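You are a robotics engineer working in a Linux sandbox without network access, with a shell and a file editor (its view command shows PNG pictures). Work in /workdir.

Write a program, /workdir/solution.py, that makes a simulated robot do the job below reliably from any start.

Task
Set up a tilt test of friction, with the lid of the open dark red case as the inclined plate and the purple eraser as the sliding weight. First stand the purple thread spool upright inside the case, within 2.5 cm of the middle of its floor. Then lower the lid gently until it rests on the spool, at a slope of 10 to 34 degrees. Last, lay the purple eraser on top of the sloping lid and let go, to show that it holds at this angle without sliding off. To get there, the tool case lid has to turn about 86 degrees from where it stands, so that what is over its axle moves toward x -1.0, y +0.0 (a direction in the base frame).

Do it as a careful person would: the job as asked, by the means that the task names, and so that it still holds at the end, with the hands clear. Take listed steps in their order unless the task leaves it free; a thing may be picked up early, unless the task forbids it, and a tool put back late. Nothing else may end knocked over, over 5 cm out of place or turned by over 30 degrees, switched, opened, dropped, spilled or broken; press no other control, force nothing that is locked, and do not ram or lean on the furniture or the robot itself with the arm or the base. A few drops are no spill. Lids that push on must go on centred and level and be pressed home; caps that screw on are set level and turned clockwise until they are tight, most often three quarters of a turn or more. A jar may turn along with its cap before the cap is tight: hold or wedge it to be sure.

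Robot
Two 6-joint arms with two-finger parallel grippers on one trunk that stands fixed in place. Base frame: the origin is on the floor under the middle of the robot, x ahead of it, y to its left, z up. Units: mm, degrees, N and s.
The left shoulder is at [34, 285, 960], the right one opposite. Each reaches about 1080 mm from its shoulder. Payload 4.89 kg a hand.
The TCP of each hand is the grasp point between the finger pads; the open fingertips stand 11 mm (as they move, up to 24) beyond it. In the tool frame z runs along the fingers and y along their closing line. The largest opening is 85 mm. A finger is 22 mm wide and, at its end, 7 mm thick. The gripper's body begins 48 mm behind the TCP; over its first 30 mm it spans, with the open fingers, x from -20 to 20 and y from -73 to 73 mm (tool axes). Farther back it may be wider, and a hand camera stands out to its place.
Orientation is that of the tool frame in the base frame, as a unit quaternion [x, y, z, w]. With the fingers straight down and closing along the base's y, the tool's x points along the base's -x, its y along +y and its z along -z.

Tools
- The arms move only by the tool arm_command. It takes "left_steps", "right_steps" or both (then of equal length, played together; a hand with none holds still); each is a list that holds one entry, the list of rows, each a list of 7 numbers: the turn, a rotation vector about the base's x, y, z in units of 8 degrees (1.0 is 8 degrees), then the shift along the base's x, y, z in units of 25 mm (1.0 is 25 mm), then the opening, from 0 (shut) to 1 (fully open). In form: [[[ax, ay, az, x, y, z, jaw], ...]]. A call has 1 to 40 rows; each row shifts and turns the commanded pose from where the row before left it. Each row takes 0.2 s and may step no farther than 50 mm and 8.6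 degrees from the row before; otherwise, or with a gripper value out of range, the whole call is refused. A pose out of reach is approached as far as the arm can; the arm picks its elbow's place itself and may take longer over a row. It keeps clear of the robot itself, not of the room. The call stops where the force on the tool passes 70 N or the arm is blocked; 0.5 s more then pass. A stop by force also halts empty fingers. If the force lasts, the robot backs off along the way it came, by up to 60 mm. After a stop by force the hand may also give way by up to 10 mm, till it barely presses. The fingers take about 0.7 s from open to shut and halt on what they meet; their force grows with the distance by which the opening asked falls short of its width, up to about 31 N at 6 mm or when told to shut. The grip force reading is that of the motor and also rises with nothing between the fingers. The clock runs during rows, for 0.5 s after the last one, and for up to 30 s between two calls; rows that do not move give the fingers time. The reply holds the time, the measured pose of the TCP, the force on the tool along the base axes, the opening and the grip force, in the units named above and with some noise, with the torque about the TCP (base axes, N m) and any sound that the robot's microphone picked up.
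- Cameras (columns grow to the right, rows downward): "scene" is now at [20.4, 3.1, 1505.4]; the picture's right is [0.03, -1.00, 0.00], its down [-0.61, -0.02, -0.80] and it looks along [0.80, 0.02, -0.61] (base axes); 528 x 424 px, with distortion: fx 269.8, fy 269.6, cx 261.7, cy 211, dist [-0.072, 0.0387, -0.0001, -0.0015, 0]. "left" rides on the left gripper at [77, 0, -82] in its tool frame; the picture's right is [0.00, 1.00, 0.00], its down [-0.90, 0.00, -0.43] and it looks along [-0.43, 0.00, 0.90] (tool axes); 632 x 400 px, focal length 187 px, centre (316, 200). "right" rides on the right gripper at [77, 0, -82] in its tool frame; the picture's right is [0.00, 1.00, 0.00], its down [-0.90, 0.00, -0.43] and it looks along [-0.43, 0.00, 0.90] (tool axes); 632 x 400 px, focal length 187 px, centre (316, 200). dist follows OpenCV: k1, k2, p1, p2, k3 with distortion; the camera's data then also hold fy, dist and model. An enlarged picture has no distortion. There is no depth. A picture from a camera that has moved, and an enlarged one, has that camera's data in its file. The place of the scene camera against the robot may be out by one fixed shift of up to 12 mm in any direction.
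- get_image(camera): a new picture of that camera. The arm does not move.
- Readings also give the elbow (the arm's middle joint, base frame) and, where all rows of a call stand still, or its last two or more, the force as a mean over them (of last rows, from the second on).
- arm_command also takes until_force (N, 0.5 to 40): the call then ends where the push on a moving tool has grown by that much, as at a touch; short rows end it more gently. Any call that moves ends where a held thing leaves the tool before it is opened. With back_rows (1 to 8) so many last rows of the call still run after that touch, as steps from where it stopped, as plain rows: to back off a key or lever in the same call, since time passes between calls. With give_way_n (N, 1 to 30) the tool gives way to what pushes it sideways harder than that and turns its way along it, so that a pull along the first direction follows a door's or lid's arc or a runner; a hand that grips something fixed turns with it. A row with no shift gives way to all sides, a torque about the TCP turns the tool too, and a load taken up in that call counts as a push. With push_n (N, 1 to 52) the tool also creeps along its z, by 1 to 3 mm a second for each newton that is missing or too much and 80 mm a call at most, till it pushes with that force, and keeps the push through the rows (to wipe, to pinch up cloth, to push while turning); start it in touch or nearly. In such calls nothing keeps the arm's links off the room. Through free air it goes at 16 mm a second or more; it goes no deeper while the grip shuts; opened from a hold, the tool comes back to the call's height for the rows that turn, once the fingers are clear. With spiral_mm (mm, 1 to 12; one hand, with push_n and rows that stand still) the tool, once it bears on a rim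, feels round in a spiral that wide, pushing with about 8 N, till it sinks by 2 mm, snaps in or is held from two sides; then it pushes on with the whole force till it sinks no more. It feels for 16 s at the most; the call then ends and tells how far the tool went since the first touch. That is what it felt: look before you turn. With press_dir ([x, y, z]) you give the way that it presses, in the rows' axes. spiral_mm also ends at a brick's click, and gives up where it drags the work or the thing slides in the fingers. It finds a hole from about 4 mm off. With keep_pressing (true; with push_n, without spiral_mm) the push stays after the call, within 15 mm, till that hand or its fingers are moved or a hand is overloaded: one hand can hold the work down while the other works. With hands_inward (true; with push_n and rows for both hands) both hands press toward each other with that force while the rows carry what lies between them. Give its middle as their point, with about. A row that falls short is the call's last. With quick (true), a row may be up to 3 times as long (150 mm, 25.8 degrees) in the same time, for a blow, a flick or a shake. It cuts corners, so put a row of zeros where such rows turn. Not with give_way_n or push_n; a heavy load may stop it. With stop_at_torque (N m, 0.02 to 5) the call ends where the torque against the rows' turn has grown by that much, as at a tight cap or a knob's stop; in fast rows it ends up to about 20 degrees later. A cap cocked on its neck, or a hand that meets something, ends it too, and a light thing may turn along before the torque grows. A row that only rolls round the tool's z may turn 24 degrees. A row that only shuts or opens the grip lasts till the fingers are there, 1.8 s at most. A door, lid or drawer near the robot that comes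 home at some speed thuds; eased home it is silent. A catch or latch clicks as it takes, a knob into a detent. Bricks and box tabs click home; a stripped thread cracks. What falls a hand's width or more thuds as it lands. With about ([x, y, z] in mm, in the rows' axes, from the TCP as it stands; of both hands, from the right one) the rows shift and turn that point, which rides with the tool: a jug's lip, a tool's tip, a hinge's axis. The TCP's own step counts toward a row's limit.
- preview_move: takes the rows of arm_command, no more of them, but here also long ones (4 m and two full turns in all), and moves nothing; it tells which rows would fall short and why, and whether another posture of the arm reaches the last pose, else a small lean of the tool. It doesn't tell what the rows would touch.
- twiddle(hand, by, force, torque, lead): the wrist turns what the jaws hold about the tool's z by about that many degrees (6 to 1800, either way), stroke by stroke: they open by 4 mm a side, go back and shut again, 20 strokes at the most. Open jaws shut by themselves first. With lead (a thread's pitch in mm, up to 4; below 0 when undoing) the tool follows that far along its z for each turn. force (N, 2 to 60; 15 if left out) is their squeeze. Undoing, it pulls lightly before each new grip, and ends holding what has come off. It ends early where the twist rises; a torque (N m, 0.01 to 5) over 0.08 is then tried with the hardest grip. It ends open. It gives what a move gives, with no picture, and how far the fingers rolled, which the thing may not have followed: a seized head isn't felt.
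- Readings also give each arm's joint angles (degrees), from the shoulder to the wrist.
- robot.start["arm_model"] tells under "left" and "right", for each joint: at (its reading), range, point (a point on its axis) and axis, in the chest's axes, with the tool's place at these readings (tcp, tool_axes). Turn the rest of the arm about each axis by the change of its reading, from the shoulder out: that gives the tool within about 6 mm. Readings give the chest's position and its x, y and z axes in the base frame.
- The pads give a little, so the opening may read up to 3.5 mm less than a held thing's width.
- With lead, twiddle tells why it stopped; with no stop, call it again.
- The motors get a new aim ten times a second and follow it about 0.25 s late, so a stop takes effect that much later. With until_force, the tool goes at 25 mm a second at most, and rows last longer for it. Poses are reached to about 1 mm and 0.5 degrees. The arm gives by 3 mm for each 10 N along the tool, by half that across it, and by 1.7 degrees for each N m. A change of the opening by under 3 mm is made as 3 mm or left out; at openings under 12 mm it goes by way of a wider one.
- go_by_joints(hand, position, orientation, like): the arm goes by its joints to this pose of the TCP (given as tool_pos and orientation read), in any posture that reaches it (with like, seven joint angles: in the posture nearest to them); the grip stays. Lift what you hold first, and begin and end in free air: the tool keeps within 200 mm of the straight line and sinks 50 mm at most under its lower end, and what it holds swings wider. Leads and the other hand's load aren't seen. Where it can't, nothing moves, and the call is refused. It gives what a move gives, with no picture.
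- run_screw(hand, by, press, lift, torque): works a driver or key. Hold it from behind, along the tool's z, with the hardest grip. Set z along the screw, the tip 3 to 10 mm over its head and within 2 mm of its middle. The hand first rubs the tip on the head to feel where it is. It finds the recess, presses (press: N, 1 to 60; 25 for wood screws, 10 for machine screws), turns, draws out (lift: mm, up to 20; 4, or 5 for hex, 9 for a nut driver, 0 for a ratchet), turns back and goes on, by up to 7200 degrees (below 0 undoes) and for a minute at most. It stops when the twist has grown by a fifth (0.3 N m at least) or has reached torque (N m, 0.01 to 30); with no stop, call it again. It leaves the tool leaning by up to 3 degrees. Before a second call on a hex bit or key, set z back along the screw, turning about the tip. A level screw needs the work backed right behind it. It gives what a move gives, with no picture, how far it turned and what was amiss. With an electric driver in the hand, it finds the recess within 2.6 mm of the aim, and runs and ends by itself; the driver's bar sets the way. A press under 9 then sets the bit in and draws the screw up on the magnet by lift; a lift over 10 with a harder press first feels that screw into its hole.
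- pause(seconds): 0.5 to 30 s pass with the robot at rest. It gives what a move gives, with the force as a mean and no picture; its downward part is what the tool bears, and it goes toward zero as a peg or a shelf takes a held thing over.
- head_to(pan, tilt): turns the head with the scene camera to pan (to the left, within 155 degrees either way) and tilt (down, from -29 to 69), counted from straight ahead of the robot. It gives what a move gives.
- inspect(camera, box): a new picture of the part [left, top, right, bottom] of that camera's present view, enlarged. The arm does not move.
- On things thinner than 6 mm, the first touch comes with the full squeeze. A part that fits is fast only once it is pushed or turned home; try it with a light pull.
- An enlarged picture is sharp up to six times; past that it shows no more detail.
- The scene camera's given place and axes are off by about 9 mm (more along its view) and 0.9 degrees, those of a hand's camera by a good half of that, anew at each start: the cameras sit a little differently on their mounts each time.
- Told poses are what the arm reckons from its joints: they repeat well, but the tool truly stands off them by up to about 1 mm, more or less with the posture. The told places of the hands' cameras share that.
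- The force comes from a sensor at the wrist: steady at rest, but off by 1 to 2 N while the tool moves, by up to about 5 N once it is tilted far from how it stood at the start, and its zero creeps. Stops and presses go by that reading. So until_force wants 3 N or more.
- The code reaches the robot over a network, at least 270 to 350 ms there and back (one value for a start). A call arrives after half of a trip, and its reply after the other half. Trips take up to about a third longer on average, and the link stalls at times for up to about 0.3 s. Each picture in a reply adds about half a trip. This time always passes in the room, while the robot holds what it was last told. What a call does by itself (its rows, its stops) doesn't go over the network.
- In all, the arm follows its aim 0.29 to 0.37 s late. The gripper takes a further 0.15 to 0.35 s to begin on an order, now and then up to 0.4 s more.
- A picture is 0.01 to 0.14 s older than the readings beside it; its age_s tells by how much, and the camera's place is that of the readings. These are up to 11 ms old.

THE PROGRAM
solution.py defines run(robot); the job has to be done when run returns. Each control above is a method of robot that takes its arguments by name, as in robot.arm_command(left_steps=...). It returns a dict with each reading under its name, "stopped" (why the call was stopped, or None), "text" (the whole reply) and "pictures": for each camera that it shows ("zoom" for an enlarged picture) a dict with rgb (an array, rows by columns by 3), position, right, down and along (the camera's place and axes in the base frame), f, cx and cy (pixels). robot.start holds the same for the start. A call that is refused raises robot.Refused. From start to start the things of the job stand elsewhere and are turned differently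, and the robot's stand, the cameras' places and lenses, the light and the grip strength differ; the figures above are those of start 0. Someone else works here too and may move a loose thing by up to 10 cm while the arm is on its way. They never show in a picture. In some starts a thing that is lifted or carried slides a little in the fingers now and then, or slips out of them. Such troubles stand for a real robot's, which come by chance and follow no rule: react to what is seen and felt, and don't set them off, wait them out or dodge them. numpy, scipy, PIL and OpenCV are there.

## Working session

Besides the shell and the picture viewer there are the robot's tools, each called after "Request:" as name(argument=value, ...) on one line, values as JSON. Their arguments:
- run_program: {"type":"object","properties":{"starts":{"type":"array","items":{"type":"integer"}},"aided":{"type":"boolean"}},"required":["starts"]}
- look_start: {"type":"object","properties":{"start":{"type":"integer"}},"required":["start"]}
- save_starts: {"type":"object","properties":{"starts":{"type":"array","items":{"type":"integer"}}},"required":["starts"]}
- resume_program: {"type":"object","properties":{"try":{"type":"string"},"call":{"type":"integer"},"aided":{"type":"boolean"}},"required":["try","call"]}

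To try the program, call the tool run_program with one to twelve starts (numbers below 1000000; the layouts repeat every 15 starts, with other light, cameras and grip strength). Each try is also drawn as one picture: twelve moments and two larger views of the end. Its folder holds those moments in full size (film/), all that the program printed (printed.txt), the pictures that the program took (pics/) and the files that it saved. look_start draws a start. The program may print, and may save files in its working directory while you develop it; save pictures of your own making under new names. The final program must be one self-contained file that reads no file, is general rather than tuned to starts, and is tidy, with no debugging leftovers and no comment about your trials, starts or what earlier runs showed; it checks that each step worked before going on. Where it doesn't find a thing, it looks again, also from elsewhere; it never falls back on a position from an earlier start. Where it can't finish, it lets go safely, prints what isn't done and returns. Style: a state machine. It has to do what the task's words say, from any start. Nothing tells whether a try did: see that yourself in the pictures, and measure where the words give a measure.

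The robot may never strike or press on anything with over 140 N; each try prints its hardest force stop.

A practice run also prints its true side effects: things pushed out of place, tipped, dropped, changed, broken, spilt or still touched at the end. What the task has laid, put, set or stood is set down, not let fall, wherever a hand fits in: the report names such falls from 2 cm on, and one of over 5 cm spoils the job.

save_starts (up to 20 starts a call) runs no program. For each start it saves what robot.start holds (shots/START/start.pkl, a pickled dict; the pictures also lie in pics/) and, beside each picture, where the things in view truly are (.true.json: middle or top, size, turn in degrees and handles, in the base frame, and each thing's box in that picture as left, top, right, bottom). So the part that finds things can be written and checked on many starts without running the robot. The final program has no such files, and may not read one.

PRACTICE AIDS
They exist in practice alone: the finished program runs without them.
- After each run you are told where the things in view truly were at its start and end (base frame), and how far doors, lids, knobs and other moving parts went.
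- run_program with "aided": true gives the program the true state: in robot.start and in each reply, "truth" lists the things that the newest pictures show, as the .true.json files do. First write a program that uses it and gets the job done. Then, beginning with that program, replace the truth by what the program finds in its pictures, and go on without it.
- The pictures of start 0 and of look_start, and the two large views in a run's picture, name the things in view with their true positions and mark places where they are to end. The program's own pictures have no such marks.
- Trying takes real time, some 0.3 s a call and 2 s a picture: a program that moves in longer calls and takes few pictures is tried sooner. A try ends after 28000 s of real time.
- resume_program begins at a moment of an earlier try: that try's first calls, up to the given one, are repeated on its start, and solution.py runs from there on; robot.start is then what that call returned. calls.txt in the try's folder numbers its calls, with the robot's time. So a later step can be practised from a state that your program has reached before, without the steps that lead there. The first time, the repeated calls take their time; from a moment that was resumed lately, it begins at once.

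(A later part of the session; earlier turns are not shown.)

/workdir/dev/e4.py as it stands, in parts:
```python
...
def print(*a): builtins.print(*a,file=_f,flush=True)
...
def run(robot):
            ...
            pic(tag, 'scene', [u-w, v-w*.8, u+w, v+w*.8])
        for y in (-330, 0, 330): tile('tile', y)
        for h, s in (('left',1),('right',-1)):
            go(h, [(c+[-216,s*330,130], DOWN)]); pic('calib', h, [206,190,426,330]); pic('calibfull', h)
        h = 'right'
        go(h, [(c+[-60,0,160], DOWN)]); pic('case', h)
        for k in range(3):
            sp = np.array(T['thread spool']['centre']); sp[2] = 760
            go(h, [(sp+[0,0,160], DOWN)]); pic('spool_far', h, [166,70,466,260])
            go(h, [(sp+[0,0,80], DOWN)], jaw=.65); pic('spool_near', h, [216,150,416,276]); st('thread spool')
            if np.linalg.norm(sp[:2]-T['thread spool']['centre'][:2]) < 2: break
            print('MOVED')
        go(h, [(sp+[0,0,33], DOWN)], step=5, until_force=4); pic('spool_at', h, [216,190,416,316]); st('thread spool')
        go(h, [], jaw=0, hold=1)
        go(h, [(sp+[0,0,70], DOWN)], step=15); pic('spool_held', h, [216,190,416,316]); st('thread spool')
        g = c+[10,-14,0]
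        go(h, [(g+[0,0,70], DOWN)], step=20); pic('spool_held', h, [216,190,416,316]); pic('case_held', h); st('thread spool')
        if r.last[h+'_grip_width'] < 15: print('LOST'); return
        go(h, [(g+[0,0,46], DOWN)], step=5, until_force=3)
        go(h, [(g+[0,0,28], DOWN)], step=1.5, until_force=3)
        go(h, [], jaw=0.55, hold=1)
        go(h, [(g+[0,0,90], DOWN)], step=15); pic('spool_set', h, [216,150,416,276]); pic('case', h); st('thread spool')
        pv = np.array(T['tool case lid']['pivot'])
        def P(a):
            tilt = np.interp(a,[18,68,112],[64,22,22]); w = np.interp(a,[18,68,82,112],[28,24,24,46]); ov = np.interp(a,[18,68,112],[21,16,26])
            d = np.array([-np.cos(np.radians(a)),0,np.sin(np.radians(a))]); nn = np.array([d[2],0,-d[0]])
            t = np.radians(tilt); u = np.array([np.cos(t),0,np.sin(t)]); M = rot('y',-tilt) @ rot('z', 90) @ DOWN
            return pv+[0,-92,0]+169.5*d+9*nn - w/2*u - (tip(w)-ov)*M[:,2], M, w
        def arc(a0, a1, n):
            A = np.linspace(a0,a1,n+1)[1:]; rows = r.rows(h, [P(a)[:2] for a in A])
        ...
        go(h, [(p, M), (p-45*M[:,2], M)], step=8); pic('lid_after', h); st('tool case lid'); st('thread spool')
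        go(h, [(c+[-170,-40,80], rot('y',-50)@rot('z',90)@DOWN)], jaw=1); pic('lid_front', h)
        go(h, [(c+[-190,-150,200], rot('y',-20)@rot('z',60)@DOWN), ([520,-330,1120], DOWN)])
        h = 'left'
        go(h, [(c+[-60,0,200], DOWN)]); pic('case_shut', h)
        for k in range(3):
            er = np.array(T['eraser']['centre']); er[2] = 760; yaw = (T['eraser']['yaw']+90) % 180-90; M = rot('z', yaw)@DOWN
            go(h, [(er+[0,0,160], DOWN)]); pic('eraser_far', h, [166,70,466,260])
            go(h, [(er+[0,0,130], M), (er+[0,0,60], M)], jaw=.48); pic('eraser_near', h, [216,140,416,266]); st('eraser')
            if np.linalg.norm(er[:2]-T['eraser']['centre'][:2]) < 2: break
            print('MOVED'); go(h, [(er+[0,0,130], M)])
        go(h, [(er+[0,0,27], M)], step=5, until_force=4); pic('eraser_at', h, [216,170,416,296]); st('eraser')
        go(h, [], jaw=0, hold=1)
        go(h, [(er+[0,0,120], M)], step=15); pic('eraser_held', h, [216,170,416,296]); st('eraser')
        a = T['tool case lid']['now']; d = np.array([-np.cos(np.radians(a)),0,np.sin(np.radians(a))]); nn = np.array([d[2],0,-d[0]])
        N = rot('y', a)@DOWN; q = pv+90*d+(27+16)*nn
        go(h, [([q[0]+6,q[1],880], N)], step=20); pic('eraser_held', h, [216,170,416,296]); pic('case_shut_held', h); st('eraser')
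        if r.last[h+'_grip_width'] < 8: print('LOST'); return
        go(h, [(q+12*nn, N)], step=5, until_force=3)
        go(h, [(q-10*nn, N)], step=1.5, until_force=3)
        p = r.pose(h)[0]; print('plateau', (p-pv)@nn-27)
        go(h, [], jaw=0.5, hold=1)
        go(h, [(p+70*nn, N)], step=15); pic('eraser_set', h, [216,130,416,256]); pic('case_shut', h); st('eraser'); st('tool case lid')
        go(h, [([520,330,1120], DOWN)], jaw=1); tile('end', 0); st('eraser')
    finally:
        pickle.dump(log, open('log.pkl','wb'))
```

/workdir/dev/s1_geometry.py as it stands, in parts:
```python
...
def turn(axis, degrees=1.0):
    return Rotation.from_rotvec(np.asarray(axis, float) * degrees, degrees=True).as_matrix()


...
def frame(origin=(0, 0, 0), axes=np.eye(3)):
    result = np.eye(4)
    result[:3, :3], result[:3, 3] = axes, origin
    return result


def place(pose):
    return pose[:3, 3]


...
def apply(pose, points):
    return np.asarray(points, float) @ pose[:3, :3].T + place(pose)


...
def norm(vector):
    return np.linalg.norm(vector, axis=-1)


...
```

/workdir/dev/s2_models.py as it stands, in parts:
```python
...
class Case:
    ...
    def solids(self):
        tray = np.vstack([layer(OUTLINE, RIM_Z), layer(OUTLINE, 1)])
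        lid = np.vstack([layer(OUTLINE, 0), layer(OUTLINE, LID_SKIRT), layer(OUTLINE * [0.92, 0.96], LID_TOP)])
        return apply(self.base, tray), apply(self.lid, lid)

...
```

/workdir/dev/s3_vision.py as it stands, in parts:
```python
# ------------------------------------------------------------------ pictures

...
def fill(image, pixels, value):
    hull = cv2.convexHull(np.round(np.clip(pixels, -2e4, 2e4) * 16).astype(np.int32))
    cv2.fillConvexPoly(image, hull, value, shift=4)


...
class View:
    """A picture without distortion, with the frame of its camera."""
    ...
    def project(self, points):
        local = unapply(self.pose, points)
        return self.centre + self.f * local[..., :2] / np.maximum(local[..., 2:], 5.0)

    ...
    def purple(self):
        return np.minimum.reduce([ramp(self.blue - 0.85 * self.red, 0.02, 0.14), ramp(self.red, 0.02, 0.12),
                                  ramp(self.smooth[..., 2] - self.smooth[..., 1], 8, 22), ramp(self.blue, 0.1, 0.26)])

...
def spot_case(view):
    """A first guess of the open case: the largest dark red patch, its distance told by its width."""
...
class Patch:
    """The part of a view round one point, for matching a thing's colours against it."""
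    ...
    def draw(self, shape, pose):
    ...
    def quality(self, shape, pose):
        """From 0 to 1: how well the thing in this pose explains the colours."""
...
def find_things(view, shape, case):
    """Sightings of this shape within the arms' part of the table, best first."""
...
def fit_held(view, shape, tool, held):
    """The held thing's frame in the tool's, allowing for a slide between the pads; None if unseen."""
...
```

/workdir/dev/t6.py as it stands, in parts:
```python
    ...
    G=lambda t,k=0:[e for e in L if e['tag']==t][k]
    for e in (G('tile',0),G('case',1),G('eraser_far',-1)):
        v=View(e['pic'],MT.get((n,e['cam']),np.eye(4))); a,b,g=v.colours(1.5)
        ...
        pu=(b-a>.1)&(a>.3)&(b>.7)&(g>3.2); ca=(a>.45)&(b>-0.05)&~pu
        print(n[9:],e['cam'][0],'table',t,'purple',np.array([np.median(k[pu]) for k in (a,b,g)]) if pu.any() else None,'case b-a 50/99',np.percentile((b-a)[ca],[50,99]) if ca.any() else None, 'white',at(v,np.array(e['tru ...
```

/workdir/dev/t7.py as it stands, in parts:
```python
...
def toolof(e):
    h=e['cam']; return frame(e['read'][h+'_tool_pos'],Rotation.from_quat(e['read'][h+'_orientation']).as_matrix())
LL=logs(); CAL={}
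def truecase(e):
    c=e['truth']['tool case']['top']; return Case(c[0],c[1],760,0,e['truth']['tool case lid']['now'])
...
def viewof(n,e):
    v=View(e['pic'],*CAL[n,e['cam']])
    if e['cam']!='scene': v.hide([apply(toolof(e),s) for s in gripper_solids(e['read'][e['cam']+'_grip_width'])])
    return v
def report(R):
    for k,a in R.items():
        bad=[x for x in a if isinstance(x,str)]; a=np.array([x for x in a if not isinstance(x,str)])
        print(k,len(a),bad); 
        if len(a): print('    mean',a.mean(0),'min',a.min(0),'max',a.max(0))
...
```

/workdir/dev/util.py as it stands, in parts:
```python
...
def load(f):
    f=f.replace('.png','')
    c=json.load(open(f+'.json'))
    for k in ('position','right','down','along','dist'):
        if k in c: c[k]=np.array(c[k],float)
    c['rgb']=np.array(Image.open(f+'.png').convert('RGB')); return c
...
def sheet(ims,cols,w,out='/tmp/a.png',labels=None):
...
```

View /workdir/start0/pics/000_scene.png

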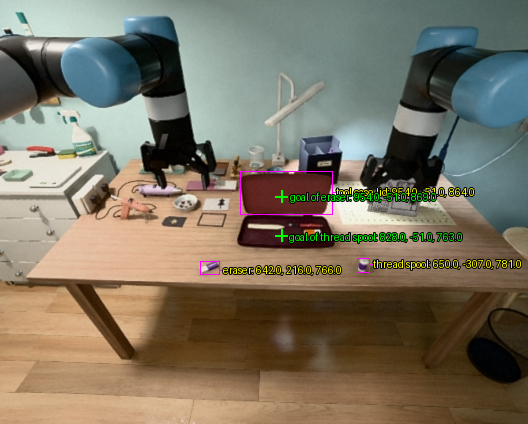

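```bash
cd /workdir/dev && cat > t8.py <<'E'
from t7 import *
R={}
for n,L in LL.items():
    cnt=Counter()
    for i,e in enumerate(L):
        tag=e['tag']; cnt[tag]+=1; key=tag+str(cnt[tag]); T=truecase(e); t=time.time()
        if key=='tile2':
            v=View(e['pic']); c=spot_case(v)
            R.setdefault('spot',[]).append(n if c is None else [c.x-T.x,c.y-T.y,c.z-T.z]); continue
        if key=='tile1' or tag in('spool_far','spool_near','spool_at','spool_set'): sh=SPOOL; tr=e['truth']['thread spool']
        elif key=='tile3' or tag in('eraser_far','eraser_near','eraser_at','eraser_set','end'): sh=ERASER; tr=e['truth']['eraser']
        else: continue
        v=viewof(n,e); F=find_things(v,sh,T); k=key if tag=='tile' else tag
        if not F: R.setdefault(k,[]).append(n[4:]+':'+str(i)); continue
        s=F[0]; d=place(s.pose)-tr['centre']; yaw=np.degrees(np.arctan2(s.foot[1,0],s.foot[0,0]))
        dy=((yaw-tr['yaw']+90)%180-90) if sh is ERASER else 0
        row=[*d,dy,s.quality*100,sh.stances.index(s.stance),len(F),time.time()-t]
        R.setdefault(k,[]).append(row)
        if e['cam']!='scene' and (norm(d)>3 or abs(dy)>3 or s.quality<.65): print(n,i,tag,np.array(row))
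report(R)
E
python t8.py
```

```text
007_start11 8 spool_far [-1.  -0.6  0.5  0.  48.3  0.   1.   0.1]
007_start5 25 eraser_near [ 2.2 11.2  0.  -0.3 72.3  0.   1.   0.1]
007_start9 8 spool_far [-0.2  0.8  0.5  0.  63.6  0.   1.   0.1]
tile1 10 []
    mean [ 8.2 -3.3  0.5  0.  84.   0.   1.   0.2] min [-13.6 -30.3   0.5   0.   77.7   0.    1.    0.1] max [24.7 13.3  0.5  0.  88.7  0.   1.   0.3]
spot 10 []
    mean [-72.    3.2  59.2] min [-104.1  -21.1   44.7] max [-41.1  20.6  88.1]
tile3 10 []
    mean [ 4.5  1.1  1.  -0.  88.5  0.2  1.   0.2] min [-17.1 -21.3   0.   -2.3  82.1   0.    1.    0.1] max [24.9 17.2  5.   2.  92.3  1.   1.   0.4]
spool_far 9 ['start14:8', 'start14:10']
    mean [-0.2 -0.1  0.5  0.  67.5  0.   1.   0.1] min [-1.5 -0.6  0.5  0.  48.3  0.   1.   0.1] max [ 1.6  0.8  0.5  0.  75.   0.   1.   0.3]
spool_near 10 ['start14:9']
    mean [-0.1 -0.1  0.5  0.  77.9  0.   1.   0.1] min [-1.  -0.6  0.5  0.  66.7  0.   1.   0.1] max [ 0.8  0.4  0.5  0.  83.4  0.   1.   0.1]
spool_at 10 []
    mean [ 0.4 -0.2  0.5  0.  83.8  0.   1.   0.1] min [-0.2 -0.5  0.5  0.  74.5  0.   1.   0.1] max [ 1.2  0.   0.5  0.  88.5  0.   1.   0.1]
spool_set 10 []
    mean [-0.4 -0.1  0.5  0.  83.2  0.   1.   0.1] min [-0.9 -0.9  0.5  0.  79.6  0.   1.   0.1] max [ 0.4  0.8  0.5  0.  87.2  0.   1.   0.1]
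eraser_far 12 []
    mean [-0.2  0.1  0.  -0.2 91.9  0.   1.   0.1] min [-1.5 -1.8  0.  -1.5 84.6  0.   1.   0.1] max [ 1.5  1.1  0.   2.  95.3  0.   1.   0.1]
eraser_near 12 []
    mean [-0.2  0.8  0.   0.1 91.4  0.   1.   0.1] min [-2.5 -1.3  0.  -0.7 72.3  0.   1.   0.1] max [ 2.2 11.2  0.   0.9 95.3  0.   1.   0.1]
eraser_at 10 []
    mean [-0.2 -0.2  0.  -0.  90.8  0.   1.   0.1] min [-2.1 -1.7  0.  -0.9 82.3  0.   1.   0.1] max [ 1.5  0.8  0.   0.6 93.4  0.   1.   0.1]
eraser_set 8 []
    mean [-0.   0.2  0.1 -0.  94.5  0.   1.   0.1] min [-1.4 -0.8 -0.4 -0.3 92.6  0.   1.   0.1] max [ 0.9  1.4  0.4  0.5 96.3  0.   1.   0.1]
end 8 []
    mean [ 7.8  1.2 -1.5  0.3 85.3  0.   1.   0.1] min [-21.8 -25.6  -8.3  -0.9  82.    0.    1.    0.1] max [39.1 16.6  4.5  2.  88.2  0.   1.   0.2]
```

```bash
cd /workdir/dev && cat > t9.py <<'E'
from t7 import *
ims=[];lab=[]
for n,i in [('007_start14',8),('007_start14',9),('007_start14',10),('007_start11',8),('007_start9',8),('007_start0',8)]:
    e=LL[n][i]; v=viewof(n,e); tr=e['truth']['thread spool']; P=Patch(v,np.array(tr['centre'])); print(tr)
    ims+= [e['pic']['rgb'],np.clip(P.cut(v.rgb),0,255).astype(np.uint8),(np.dstack([P.purple,P.white,P.draw(SPOOL,frame(tr['centre']))/2])*255).astype(np.uint8)]; lab+=[n+str(i),'','']
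sheet(ims,6,260,labels=lab)
E
python t9.py
```

```text
{'name': 'thread spool', 'centre': [666.0, -354.0, 781.0], 'size': [28.0, 28.0, 43.0], 'yaw': -159.0, 'tilt': 0, 'foot_top_z': [760.0, 803.0]}
{'name': 'thread spool', 'centre': [625.0, -273.0, 781.0], 'size': [28.0, 28.0, 43.0], 'yaw': -163.0, 'tilt': 0, 'foot_top_z': [760.0, 803.0]}
{'name': 'thread spool', 'centre': [625.0, -273.0, 781.0], 'size': [28.0, 28.0, 43.0], 'yaw': -163.0, 'tilt': 0, 'foot_top_z': [760.0, 803.0]}
{'name': 'thread spool', 'centre': [567.0, -258.0, 781.0], 'size': [28.0, 28.0, 43.0], 'yaw': 85.0, 'tilt': 0, 'foot_top_z': [760.0, 803.0]}
{'name': 'thread spool', 'centre': [757.0, -312.0, 781.0], 'size': [28.0, 28.0, 43.0], 'yaw': -170.0, 'tilt': 0, 'foot_top_z': [760.0, 803.0]}
{'name': 'thread spool', 'centre': [650.0, -307.0, 781.0], 'size': [28.0, 28.0, 43.0], 'yaw': -127.0, 'tilt': 0, 'foot_top_z': [760.0, 803.0]}
```

View /tmp/a.png

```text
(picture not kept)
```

```bash
cd /workdir/dev && cat > t10.py <<'E'
from t7 import *
ims=[];lab=[]
for n,L in LL.items():
    im=np.zeros((400,400,3),np.float32)
    for e in L:
        tag=e['tag']
        if e['cam']=='scene': continue
        def add(v,m,ch):
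            m=cv2.erode(m,np.ones((5,5)))>0; m&=v.hidden==0
            r=np.clip((v.red[m]+.2)*200,0,399).astype(int); b=np.clip(399-(v.blue[m]+.6)*200,0,399).astype(int)
            np.add.at(im[...,ch],(b,r),1/max(m.sum(),1))
        if tag in('spool_far','spool_at','spool_set'):
            v=viewof(n,e); m=np.zeros_like(v.hidden); p=frame(e['truth']['thread spool']['centre'])
            for c,col in SPOOL.parts: fill(m,v.project(apply(p,c)),int(col==PURPLE))
            add(v,m,1)
        if tag=='case' and e['read']['right_tool_pos'][2]>900 or tag=='case_shut' and e['read']['left_tool_pos'][2]>950:
            v=viewof(n,e); m=np.zeros_like(v.hidden)
            for s in truecase(e).solids(): fill(m,v.project(s),1)
            add(v,m,0 if tag=='case' else 2)
    im=np.clip(np.sqrt(cv2.GaussianBlur(im,(0,0),1))*12000,0,255).astype(np.uint8)
    for g in np.arange(-.6,1.8,.2):
        for h in np.arange(-.6,1.8,.2): cv2.circle(im,(int((g+.2)*200),int(399-(h+.6)*200)),3 if abs(g)+abs(h)<.01 else 0,(255,255,255),-1)
    cv2.line(im,(40,int(399-.68*200)),(340,int(399-(.68+.85*1.5)*200)),(255,255,0))
    ims.append(im);lab.append(n)
sheet(ims,4,400,labels=lab)
E
python t10.py
```

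```text
(no output)
```

View /tmp/a.png

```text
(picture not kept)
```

```bash
cd /workdir/dev && sed -i 's/ramp(self.blue - 0.85 \* self.red, 0.02, 0.14)/ramp(self.blue - 0.75 * self.red, -0.02, 0.1)/' s3_vision.py && python t8.py | cut -c1-200 && cat > t11.py <<'E'
from t7 import *
R={}; rng=np.random.default_rng(1)
for n,L in LL.items():
    for i,e in enumerate(L):
        tag=e['tag']
        if tag in('spool_at','eraser_at'):
            sh=SPOOL if tag[0]=='s' else ERASER; s=find_things(viewof(n,e),sh,truecase(e))[0]; held=np.linalg.inv(toolof(e))@s.pose; held[1,3]=0
        if tag in('spool_held','eraser_held'):
          for k in range(3):
            tr=e['truth']['thread spool' if sh is SPOOL else 'eraser']; T=toolof(e)
            g=frame(place(held)+np.array([3,0,6])*rng.normal(size=3)*(k>0),turn(Y,rng.normal()*8*(k>0))@held[:3,:3])
            h=fit_held(viewof(n,e),sh,T,g); key=tag+str(k>0)
            if h is None: R.setdefault(key,[]).append(n[4:]+' w%.0f'%e['read'][e['cam']+'_grip_width']); continue
            P=T@h; row=[*(T[:3,:3].T@(place(P)-tr['centre'])),np.degrees(np.arccos(min(1,P[2,2])))-tr['tilt'],100*Patch(viewof(n,e),place(P)).quality(sh,P)]
            R.setdefault(key,[]).append(row)
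            if norm(np.array(row[:3]))>4 or abs(row[3])>5: print(n,i,key,np.array(row),tr['tilt'])
report(R)
for s in range(20):
    st=pickle.load(open(f'/workdir/shots/{s}/start.pkl','rb')); print(s,[(k,p['rgb'].shape[:2],round(p['f']),'dist' in p) for k,p in st['pictures'].items()],st['head pan, tilt'])
E
python t11.py
```

```text
007_start11 8 spool_far [-0.6 -0.9  0.5  0.  60.3  0.   1.   0.1]
007_start14 9 spool_near [ 12.6 -23.3   0.5   0.   59.2   0.    1.    0.1]
007_start14 10 spool_far [-0.9 -0.2  0.5  0.  52.7  0.   1.   0.1]
007_start5 25 eraser_near [ 2.2 10.8  0.  -1.6 71.6  0.   1.   0.1]
tile1 10 []
    mean [ 8.2 -3.4  0.5  0.  86.1  0.   1.   0.2] min [-13.6 -30.4   0.5   0.   78.5   0.    1.    0.1] max [24.9 13.1  0.5  0.  89.7  0.   1.   0.3]
spot 10 []
    mean [-72.    3.2  59.2] min [-104.1  -21.1   44.7] max [-41.1  20.6  88.1]
tile3 10 []
    mean [ 4.4  1.1  1.  -0.  90.1  0.2  1.   0.2] min [-17.3 -21.3   0.   -1.6  84.6   0.    1.    0.1] max [24.9 17.2  5.   1.3 92.8  1.   1.   0.6]
spool_far 10 ['start14:8']
    mean [-0.3 -0.2  0.5  0.  70.   0.   1.   0.1] min [-1.5 -0.9  0.5  0.  52.7  0.   1.   0.1] max [ 1.2  0.7  0.5  0.  76.1  0.   1.   0.3]
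spool_near 11 []
    mean [ 1.  -2.2  0.5  0.  78.5  0.   1.   0.1] min [ -0.7 -23.3   0.5   0.   59.2   0.    1.    0.1] max [12.6  0.2  0.5  0.  84.1  0.   1.   0.1]
spool_at 10 []
    mean [ 0.4 -0.1  0.5  0.  85.4  0.   1.   0.1] min [-0.2 -0.5  0.5  0.  78.5  0.   1.   0.1] max [ 1.2  0.3  0.5  0.  89.   0.   1.   0.1]
spool_set 10 []
    mean [-0.4 -0.1  0.5  0.  83.4  0.   1.   0.1] min [-0.8 -0.9  0.5  0.  79.3  0.   1.   0.1] max [ 0.6  0.8  0.5  0.  86.8  0.   1.   0.1]
eraser_far 12 []
    mean [-0.2  0.   0.  -0.1 93.   0.   1.   0.1] min [-1.5 -1.8  0.  -1.2 87.5  0.   1.   0.1] max [ 1.4  0.9  0.   1.1 94.6  0.   1.   0.1]
eraser_near 12 []
    mean [-0.2  0.8  0.  -0.1 91.9  0.   1.   0.1] min [-2.5 -1.1  0.  -1.6 71.6  0.   1.   0.1] max [ 2.2 10.8  0.   0.7 95.6  0.   1.   0.1]
eraser_at 10 []
    mean [-0.2 -0.2  0.  -0.  91.1  0.   1.   0.1] min [-2.1 -1.7  0.  -1.1 82.5  0.   1.   0.1] max [ 1.4  0.7  0.   0.5 93.5  0.   1.   0.1]
eraser_set 8 []
    mean [-0.1  0.2  0.1 -0.  94.2  0.   1.   0.1] min [-1.9 -0.8 -0.4 -0.3 92.3  0.   1.   0.1] max [ 1.   1.6  0.5  0.2 95.9  0.   1.   0.1]
end 8 []
    mean [ 8.   1.2 -1.6  0.4 83.8  0.   1.   0.2] min [-21.8 -25.6  -8.5  -1.3  80.6   0.    1.    0.1] max [39.9 16.9  4.5  1.7 87.9  0.   1.   0.2]
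007_start0 11 spool_heldFalse [-2.8  0.1  3.   0.1 92.7] 0
007_start0 12 spool_heldTrue [-3.2  0.2  2.5  0.2 91.4] 0
007_start1 28 eraser_heldTrue [-2.5  1.1  3.3 -0.5 97.7] 12
007_start10 11 spool_heldTrue [-3.5 -0.8  2.   0.3 91.9] 0
007_start10 11 spool_heldTrue [-3.6 -0.9  1.9  0.4 91.4] 0
007_start11 11 spool_heldFalse [-2.8 -0.5  4.1  0.5 90.5] 0
007_start11 11 spool_heldTrue [-2.2 -0.5  3.5  0.3 90.4] 0
007_start11 11 spool_heldTrue [-2.8 -0.4  4.1  0.2 90.6] 0
007_start12 11 spool_heldFalse [ 18.6  -0.2 -29.8  12.2  91.2] 0
007_start12 11 spool_heldTrue [ 18.3  -0.4 -29.2  11.9  90.6] 0
007_start12 11 spool_heldTrue [ 18.4  -0.2 -29.5  12.   91.2] 0
007_start12 27 eraser_heldFalse [  5.7   0.9 -11.7  29.4  87.5] 0
007_start12 27 eraser_heldTrue [-2.5  0.7  0.2 38.6 89.2] 0
007_start14 13 spool_heldTrue [ 2.6  0.2 -5.4  3.9 87.3] 0
007_start14 14 spool_heldTrue [-3.2  0.1  3.4  0.3 91.7] 0
007_start14 29 eraser_heldTrue [-6.2 -0.7  5.6  1.2 77.3] 0
007_start14 30 eraser_heldTrue [-3.6  0.3  3.4 -0.2 96. ] 12
007_start3 11 spool_heldTrue [-3.  -0.2  3.   0.6 87.6] 0
007_start3 12 spool_heldTrue [-3.1  0.6  3.5  0.7 92.3] 0
007_start3 27 eraser_heldTrue [-3.   0.1  5.3  2.4 91.9] 0
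007_start3 28 eraser_heldTrue [-1.4 -0.6  4.3 -0.3 94.9] 11
007_start3 28 eraser_heldTrue [-1.1 -0.6  4.  -0.3 95. ] 11
007_start5 31 eraser_heldTrue [-5.1 -1.3  8.1  6.2 78.2] 0
007_start9 12 spool_heldTrue [-2.8 -0.4  3.3  0.9 92.5] 0
007_start9 27 eraser_heldTrue [ 5.5 -0.5 -7.   4.9 87.2] 0
spool_heldFalse 20 []
    mean [-0.7 -0.1  0.   1.4 91.3] min [ -3.4  -0.9 -29.8  -0.2  87.4] max [18.6  0.4  4.1 12.2 93.3]
spool_heldTrue 40 []
    mean [-0.6 -0.  -0.1  1.6 91.2] min [ -3.6  -0.9 -29.5   0.1  87.3] max [18.4  0.6  4.1 12.  93.4]
eraser_heldFalse 18 ['start0 w0', 'start12 w0']
    mean [ 0.2 -0.  -0.   2.9 92.4] min [ -2.   -2.  -11.7  -1.5  78.9] max [ 5.7  1.   2.3 29.4 97.3]
eraser_heldTrue 35 ['start0 w0', 'start0 w0', 'start12 w0', 'start12 w0', 'start12 w0']
    mean [-0.6 -0.   1.3  2.8 92.4] min [-6.2 -1.9 -7.  -0.5 75.5] max [ 5.5  1.1  8.1 38.6 97.7]
0 [('scene', (424, 528), 270, True), ('right', (400, 632), 187, False), ('left', (400, 632), 187, False)] [1.7, 37.3]
1 [('scene', (424, 528), 205, True), ('right', (400, 632), 187, False), ('left', (400, 632), 187, False)] [0.4, 31.7]
2 [('scene', (424, 528), 278, True), ('right', (400, 632), 187, False), ('left', (400, 632), 187, False)] [0.4, 37.7]
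3 [('scene', (424, 528), 230, True), ('right', (400, 632), 187, False), ('left', (400, 632), 187, False)] [-8.9, 47.9]
4 [('scene', (424, 528), 221, True), ('right', (400, 632), 187, False), ('left', (400, 632), 187, False)] [-9.8, 37.8]
5 [('scene', (424, 528), 214, True), ('right', (400, 632), 187, False), ('left', (400, 632), 187, False)] [-4.3, 38.2]
6 [('scene', (424, 528), 278, True), ('right', (400, 632), 187, False), ('left', (400, 632), 187, False)] [-3.7, 39.0]
7 [('scene', (424, 528), 269, True), ('right', (400, 632), 187, False), ('left', (400, 632), 187, False)] [-1.4, 37.2]
8 [('scene', (424, 528), 272, True), ('right', (400, 632), 187, False), ('left', (400, 632), 187, False)] [0.3, 46.1]
9 [('scene', (424, 528), 240, True), ('right', (400, 632), 187, False), ('left', (400, 632), 187, False)] [4.8, 39.0]
10 [('scene', (424, 528), 274, True), ('right', (400, 632), 187, False), ('left', (400, 632), 187, False)] [-2.6, 43.8]
11 [('scene', (424, 528), 281, True), ('right', (400, 632), 187, False), ('left', (400, 632), 187, False)] [4.2, 37.3]
12 [('scene', (424, 528), 288, True), ('right', (400, 632), 187, False), ('left', (400, 632), 187, False)] [-10.1, 48.7]
13 [('scene', (424, 528), 271, True), ('right', (400, 632), 187, False), ('left', (400, 632), 187, False)] [-9.1, 43.1]
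14 [('scene', (424, 528), 206, True), ('right', (400, 632), 187, False), ('left', (400, 632), 187, False)] [-5.4, 35.6]
15 [('scene', (424, 528), 288, True), ('right', (400, 632), 187, False), ('left', (400, 632), 187, False)] [-7.2, 35.0]
16 [('scene', (424, 528), 216, True), ('right', (400, 632), 187, False), ('left', (400, 632), 187, False)] [4.1, 29.2]
17 [('scene', (424, 528), 247, True), ('right', (400, 632), 187, False), ('left', (400, 632), 187, False)] [-5.4, 30.8]
18 [('scene', (424, 528), 242, True), ('right', (400, 632), 187, False), ('left', (400, 632), 187, False)] [-0.3, 40.6]
19 [('scene', (424, 528), 239, True), ('right', (400, 632), 187, False), ('left', (400, 632), 187, False)] [0.9, 50.0]
```

```bash
cd /workdir/dev && cat > t9.py <<'E'
from t7 import *
ims=[];lab=[]
for n,i in [('007_start12',10),('007_start12',11),('007_start12',12),('007_start12',26),('007_start12',27),('007_start12',28),('007_start0',27),('007_start0',29)]:
    e=LL[n][i]; ims.append(e['pic']['rgb']); lab.append(n+' '+e['tag']); print(n,i,e['tag'],e['read'][e['cam']+'_tool_pos'],e['read'][e['cam']+'_grip_width'],e['pic'].get('age_s'),[(e['truth'][k]['centre'],e['truth'][k]['tilt']) for k in ('thread spool','eraser')])
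sheet(ims,4,390,labels=lab)
E
python t9.py; sed -n 8,22p ../runs/007_start12/out.txt | cut -c1-220
```

```text
007_start12 10 spool_at [771.5, -287.6, 792.4] 55.2 0.023 [([771.0, -288.0, 781.0], 0), ([617.0, 186.0, 766.0], 0)]
007_start12 11 spool_held [770.3, -287.6, 830.3] 27.3 0.046 [([770.0, -287.0, 819.0], 0), ([617.0, 186.0, 766.0], 0)]
007_start12 12 spool_held [788.9, -14.4, 829.6] 27.3 0.025 [([789.0, -15.0, 818.0], 0), ([617.0, 186.0, 766.0], 0)]
007_start12 26 eraser_at [616.9, 185.5, 786.9] 40.9 0.019 [([787.0, -15.0, 785.0], 1), ([617.0, 186.0, 766.0], 0)]
007_start12 27 eraser_held [617.0, 186.4, 850.7] 0.0 0.021 [([787.0, -15.0, 785.0], 1), ([617.0, 186.0, 766.0], 0)]
007_start12 28 eraser_held [792.4, -0.7, 880.0] 0.0 0.019 [([787.0, -15.0, 785.0], 1), ([617.0, 186.0, 766.0], 0)]
007_start0 27 eraser_held [641.4, 215.5, 880.6] 22.1 0.118 [([837.0, -65.0, 785.0], 1), ([642.0, 215.0, 859.0], 0)]
007_start0 29 case_shut_held [721.0, 108.9, 881.0] 0.0 0.113 [([837.0, -65.0, 785.0], 1), ([695.0, 141.0, 766.0], 0)]
    thread spool [771.0, -288.0, 781.0] 58.0 0 None None
right t 22.4 pos [771.5, -287.7, 792.5] F [-0.2, 0.3, 0.5] T [-0.03, -0.02, 0.0] w 27.3 28.1 stop None
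right t 23.9 pos [770.3, -287.6, 830.3] F [-0.4, 0.3, -0.2] T [-0.03, -0.05, -0.02] w 27.3 28.2 stop None
    thread spool [770.0, -287.0, 819.0] 58.0 0 None None
right t 28.1 pos [788.9, -14.4, 829.6] F [0.2, -0.5, 0.0] T [0.06, 0.02, 0.01] w 27.3 28.0 stop None
    thread spool [789.0, -15.0, 818.0] 61.0 0 None None
right t 30.9 pos [788.0, -15.5, 806.3] F [0.3, 0.1, 0.0] T [-0.01, 0.04, 0.0] w 27.3 27.5 stop None
right t 33.8 pos [788.0, -15.5, 796.2] F [-0.1, 0.3, 0.8] T [-0.04, 0.0, 0.0] w 27.3 27.1 stop stopped in row 10 (right hand): the force on the tool changed by as much as was asked; the commanded pose now lies on the row
right t 35.3 pos [788.0, -15.5, 796.2] F [0.1, 0.1, 0.5] T [-0.01, 0.04, -0.01] w 46.8 0.1 stop None
right t 37.1 pos [787.8, -15.4, 850.0] F [0.0, 0.3, -0.2] T [-0.03, 0.02, -0.02] w 46.8 0.0 stop None
    thread spool [788.0, -15.0, 784.0] 61.0 0 None None
right t 41.9 pos [900.9, -92.8, 964.9] F [-0.6, -0.8, -0.2] T [0.07, -0.04, 0.06] w 46.8 0.1 stop None
right t 45.2 pos [918.3, -92.7, 923.5] F [-0.8, -0.5, 0.0] T [0.06, -0.06, 0.04] w 46.8 0.0 stop None
arc 82 50.1 [838.0, -92.9, 951.9] [838.1 -93.  951.7] [-0.5, -0.7, 0.1] 25.1 0.0 [15.4, 42.6, 0.0, 67.0, 130.7, 96.0, -75.7] None []
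    tool case lid [862.0, -1.0, 872.0] None None 80.8 [866.0, -1.0, 782.0]
```

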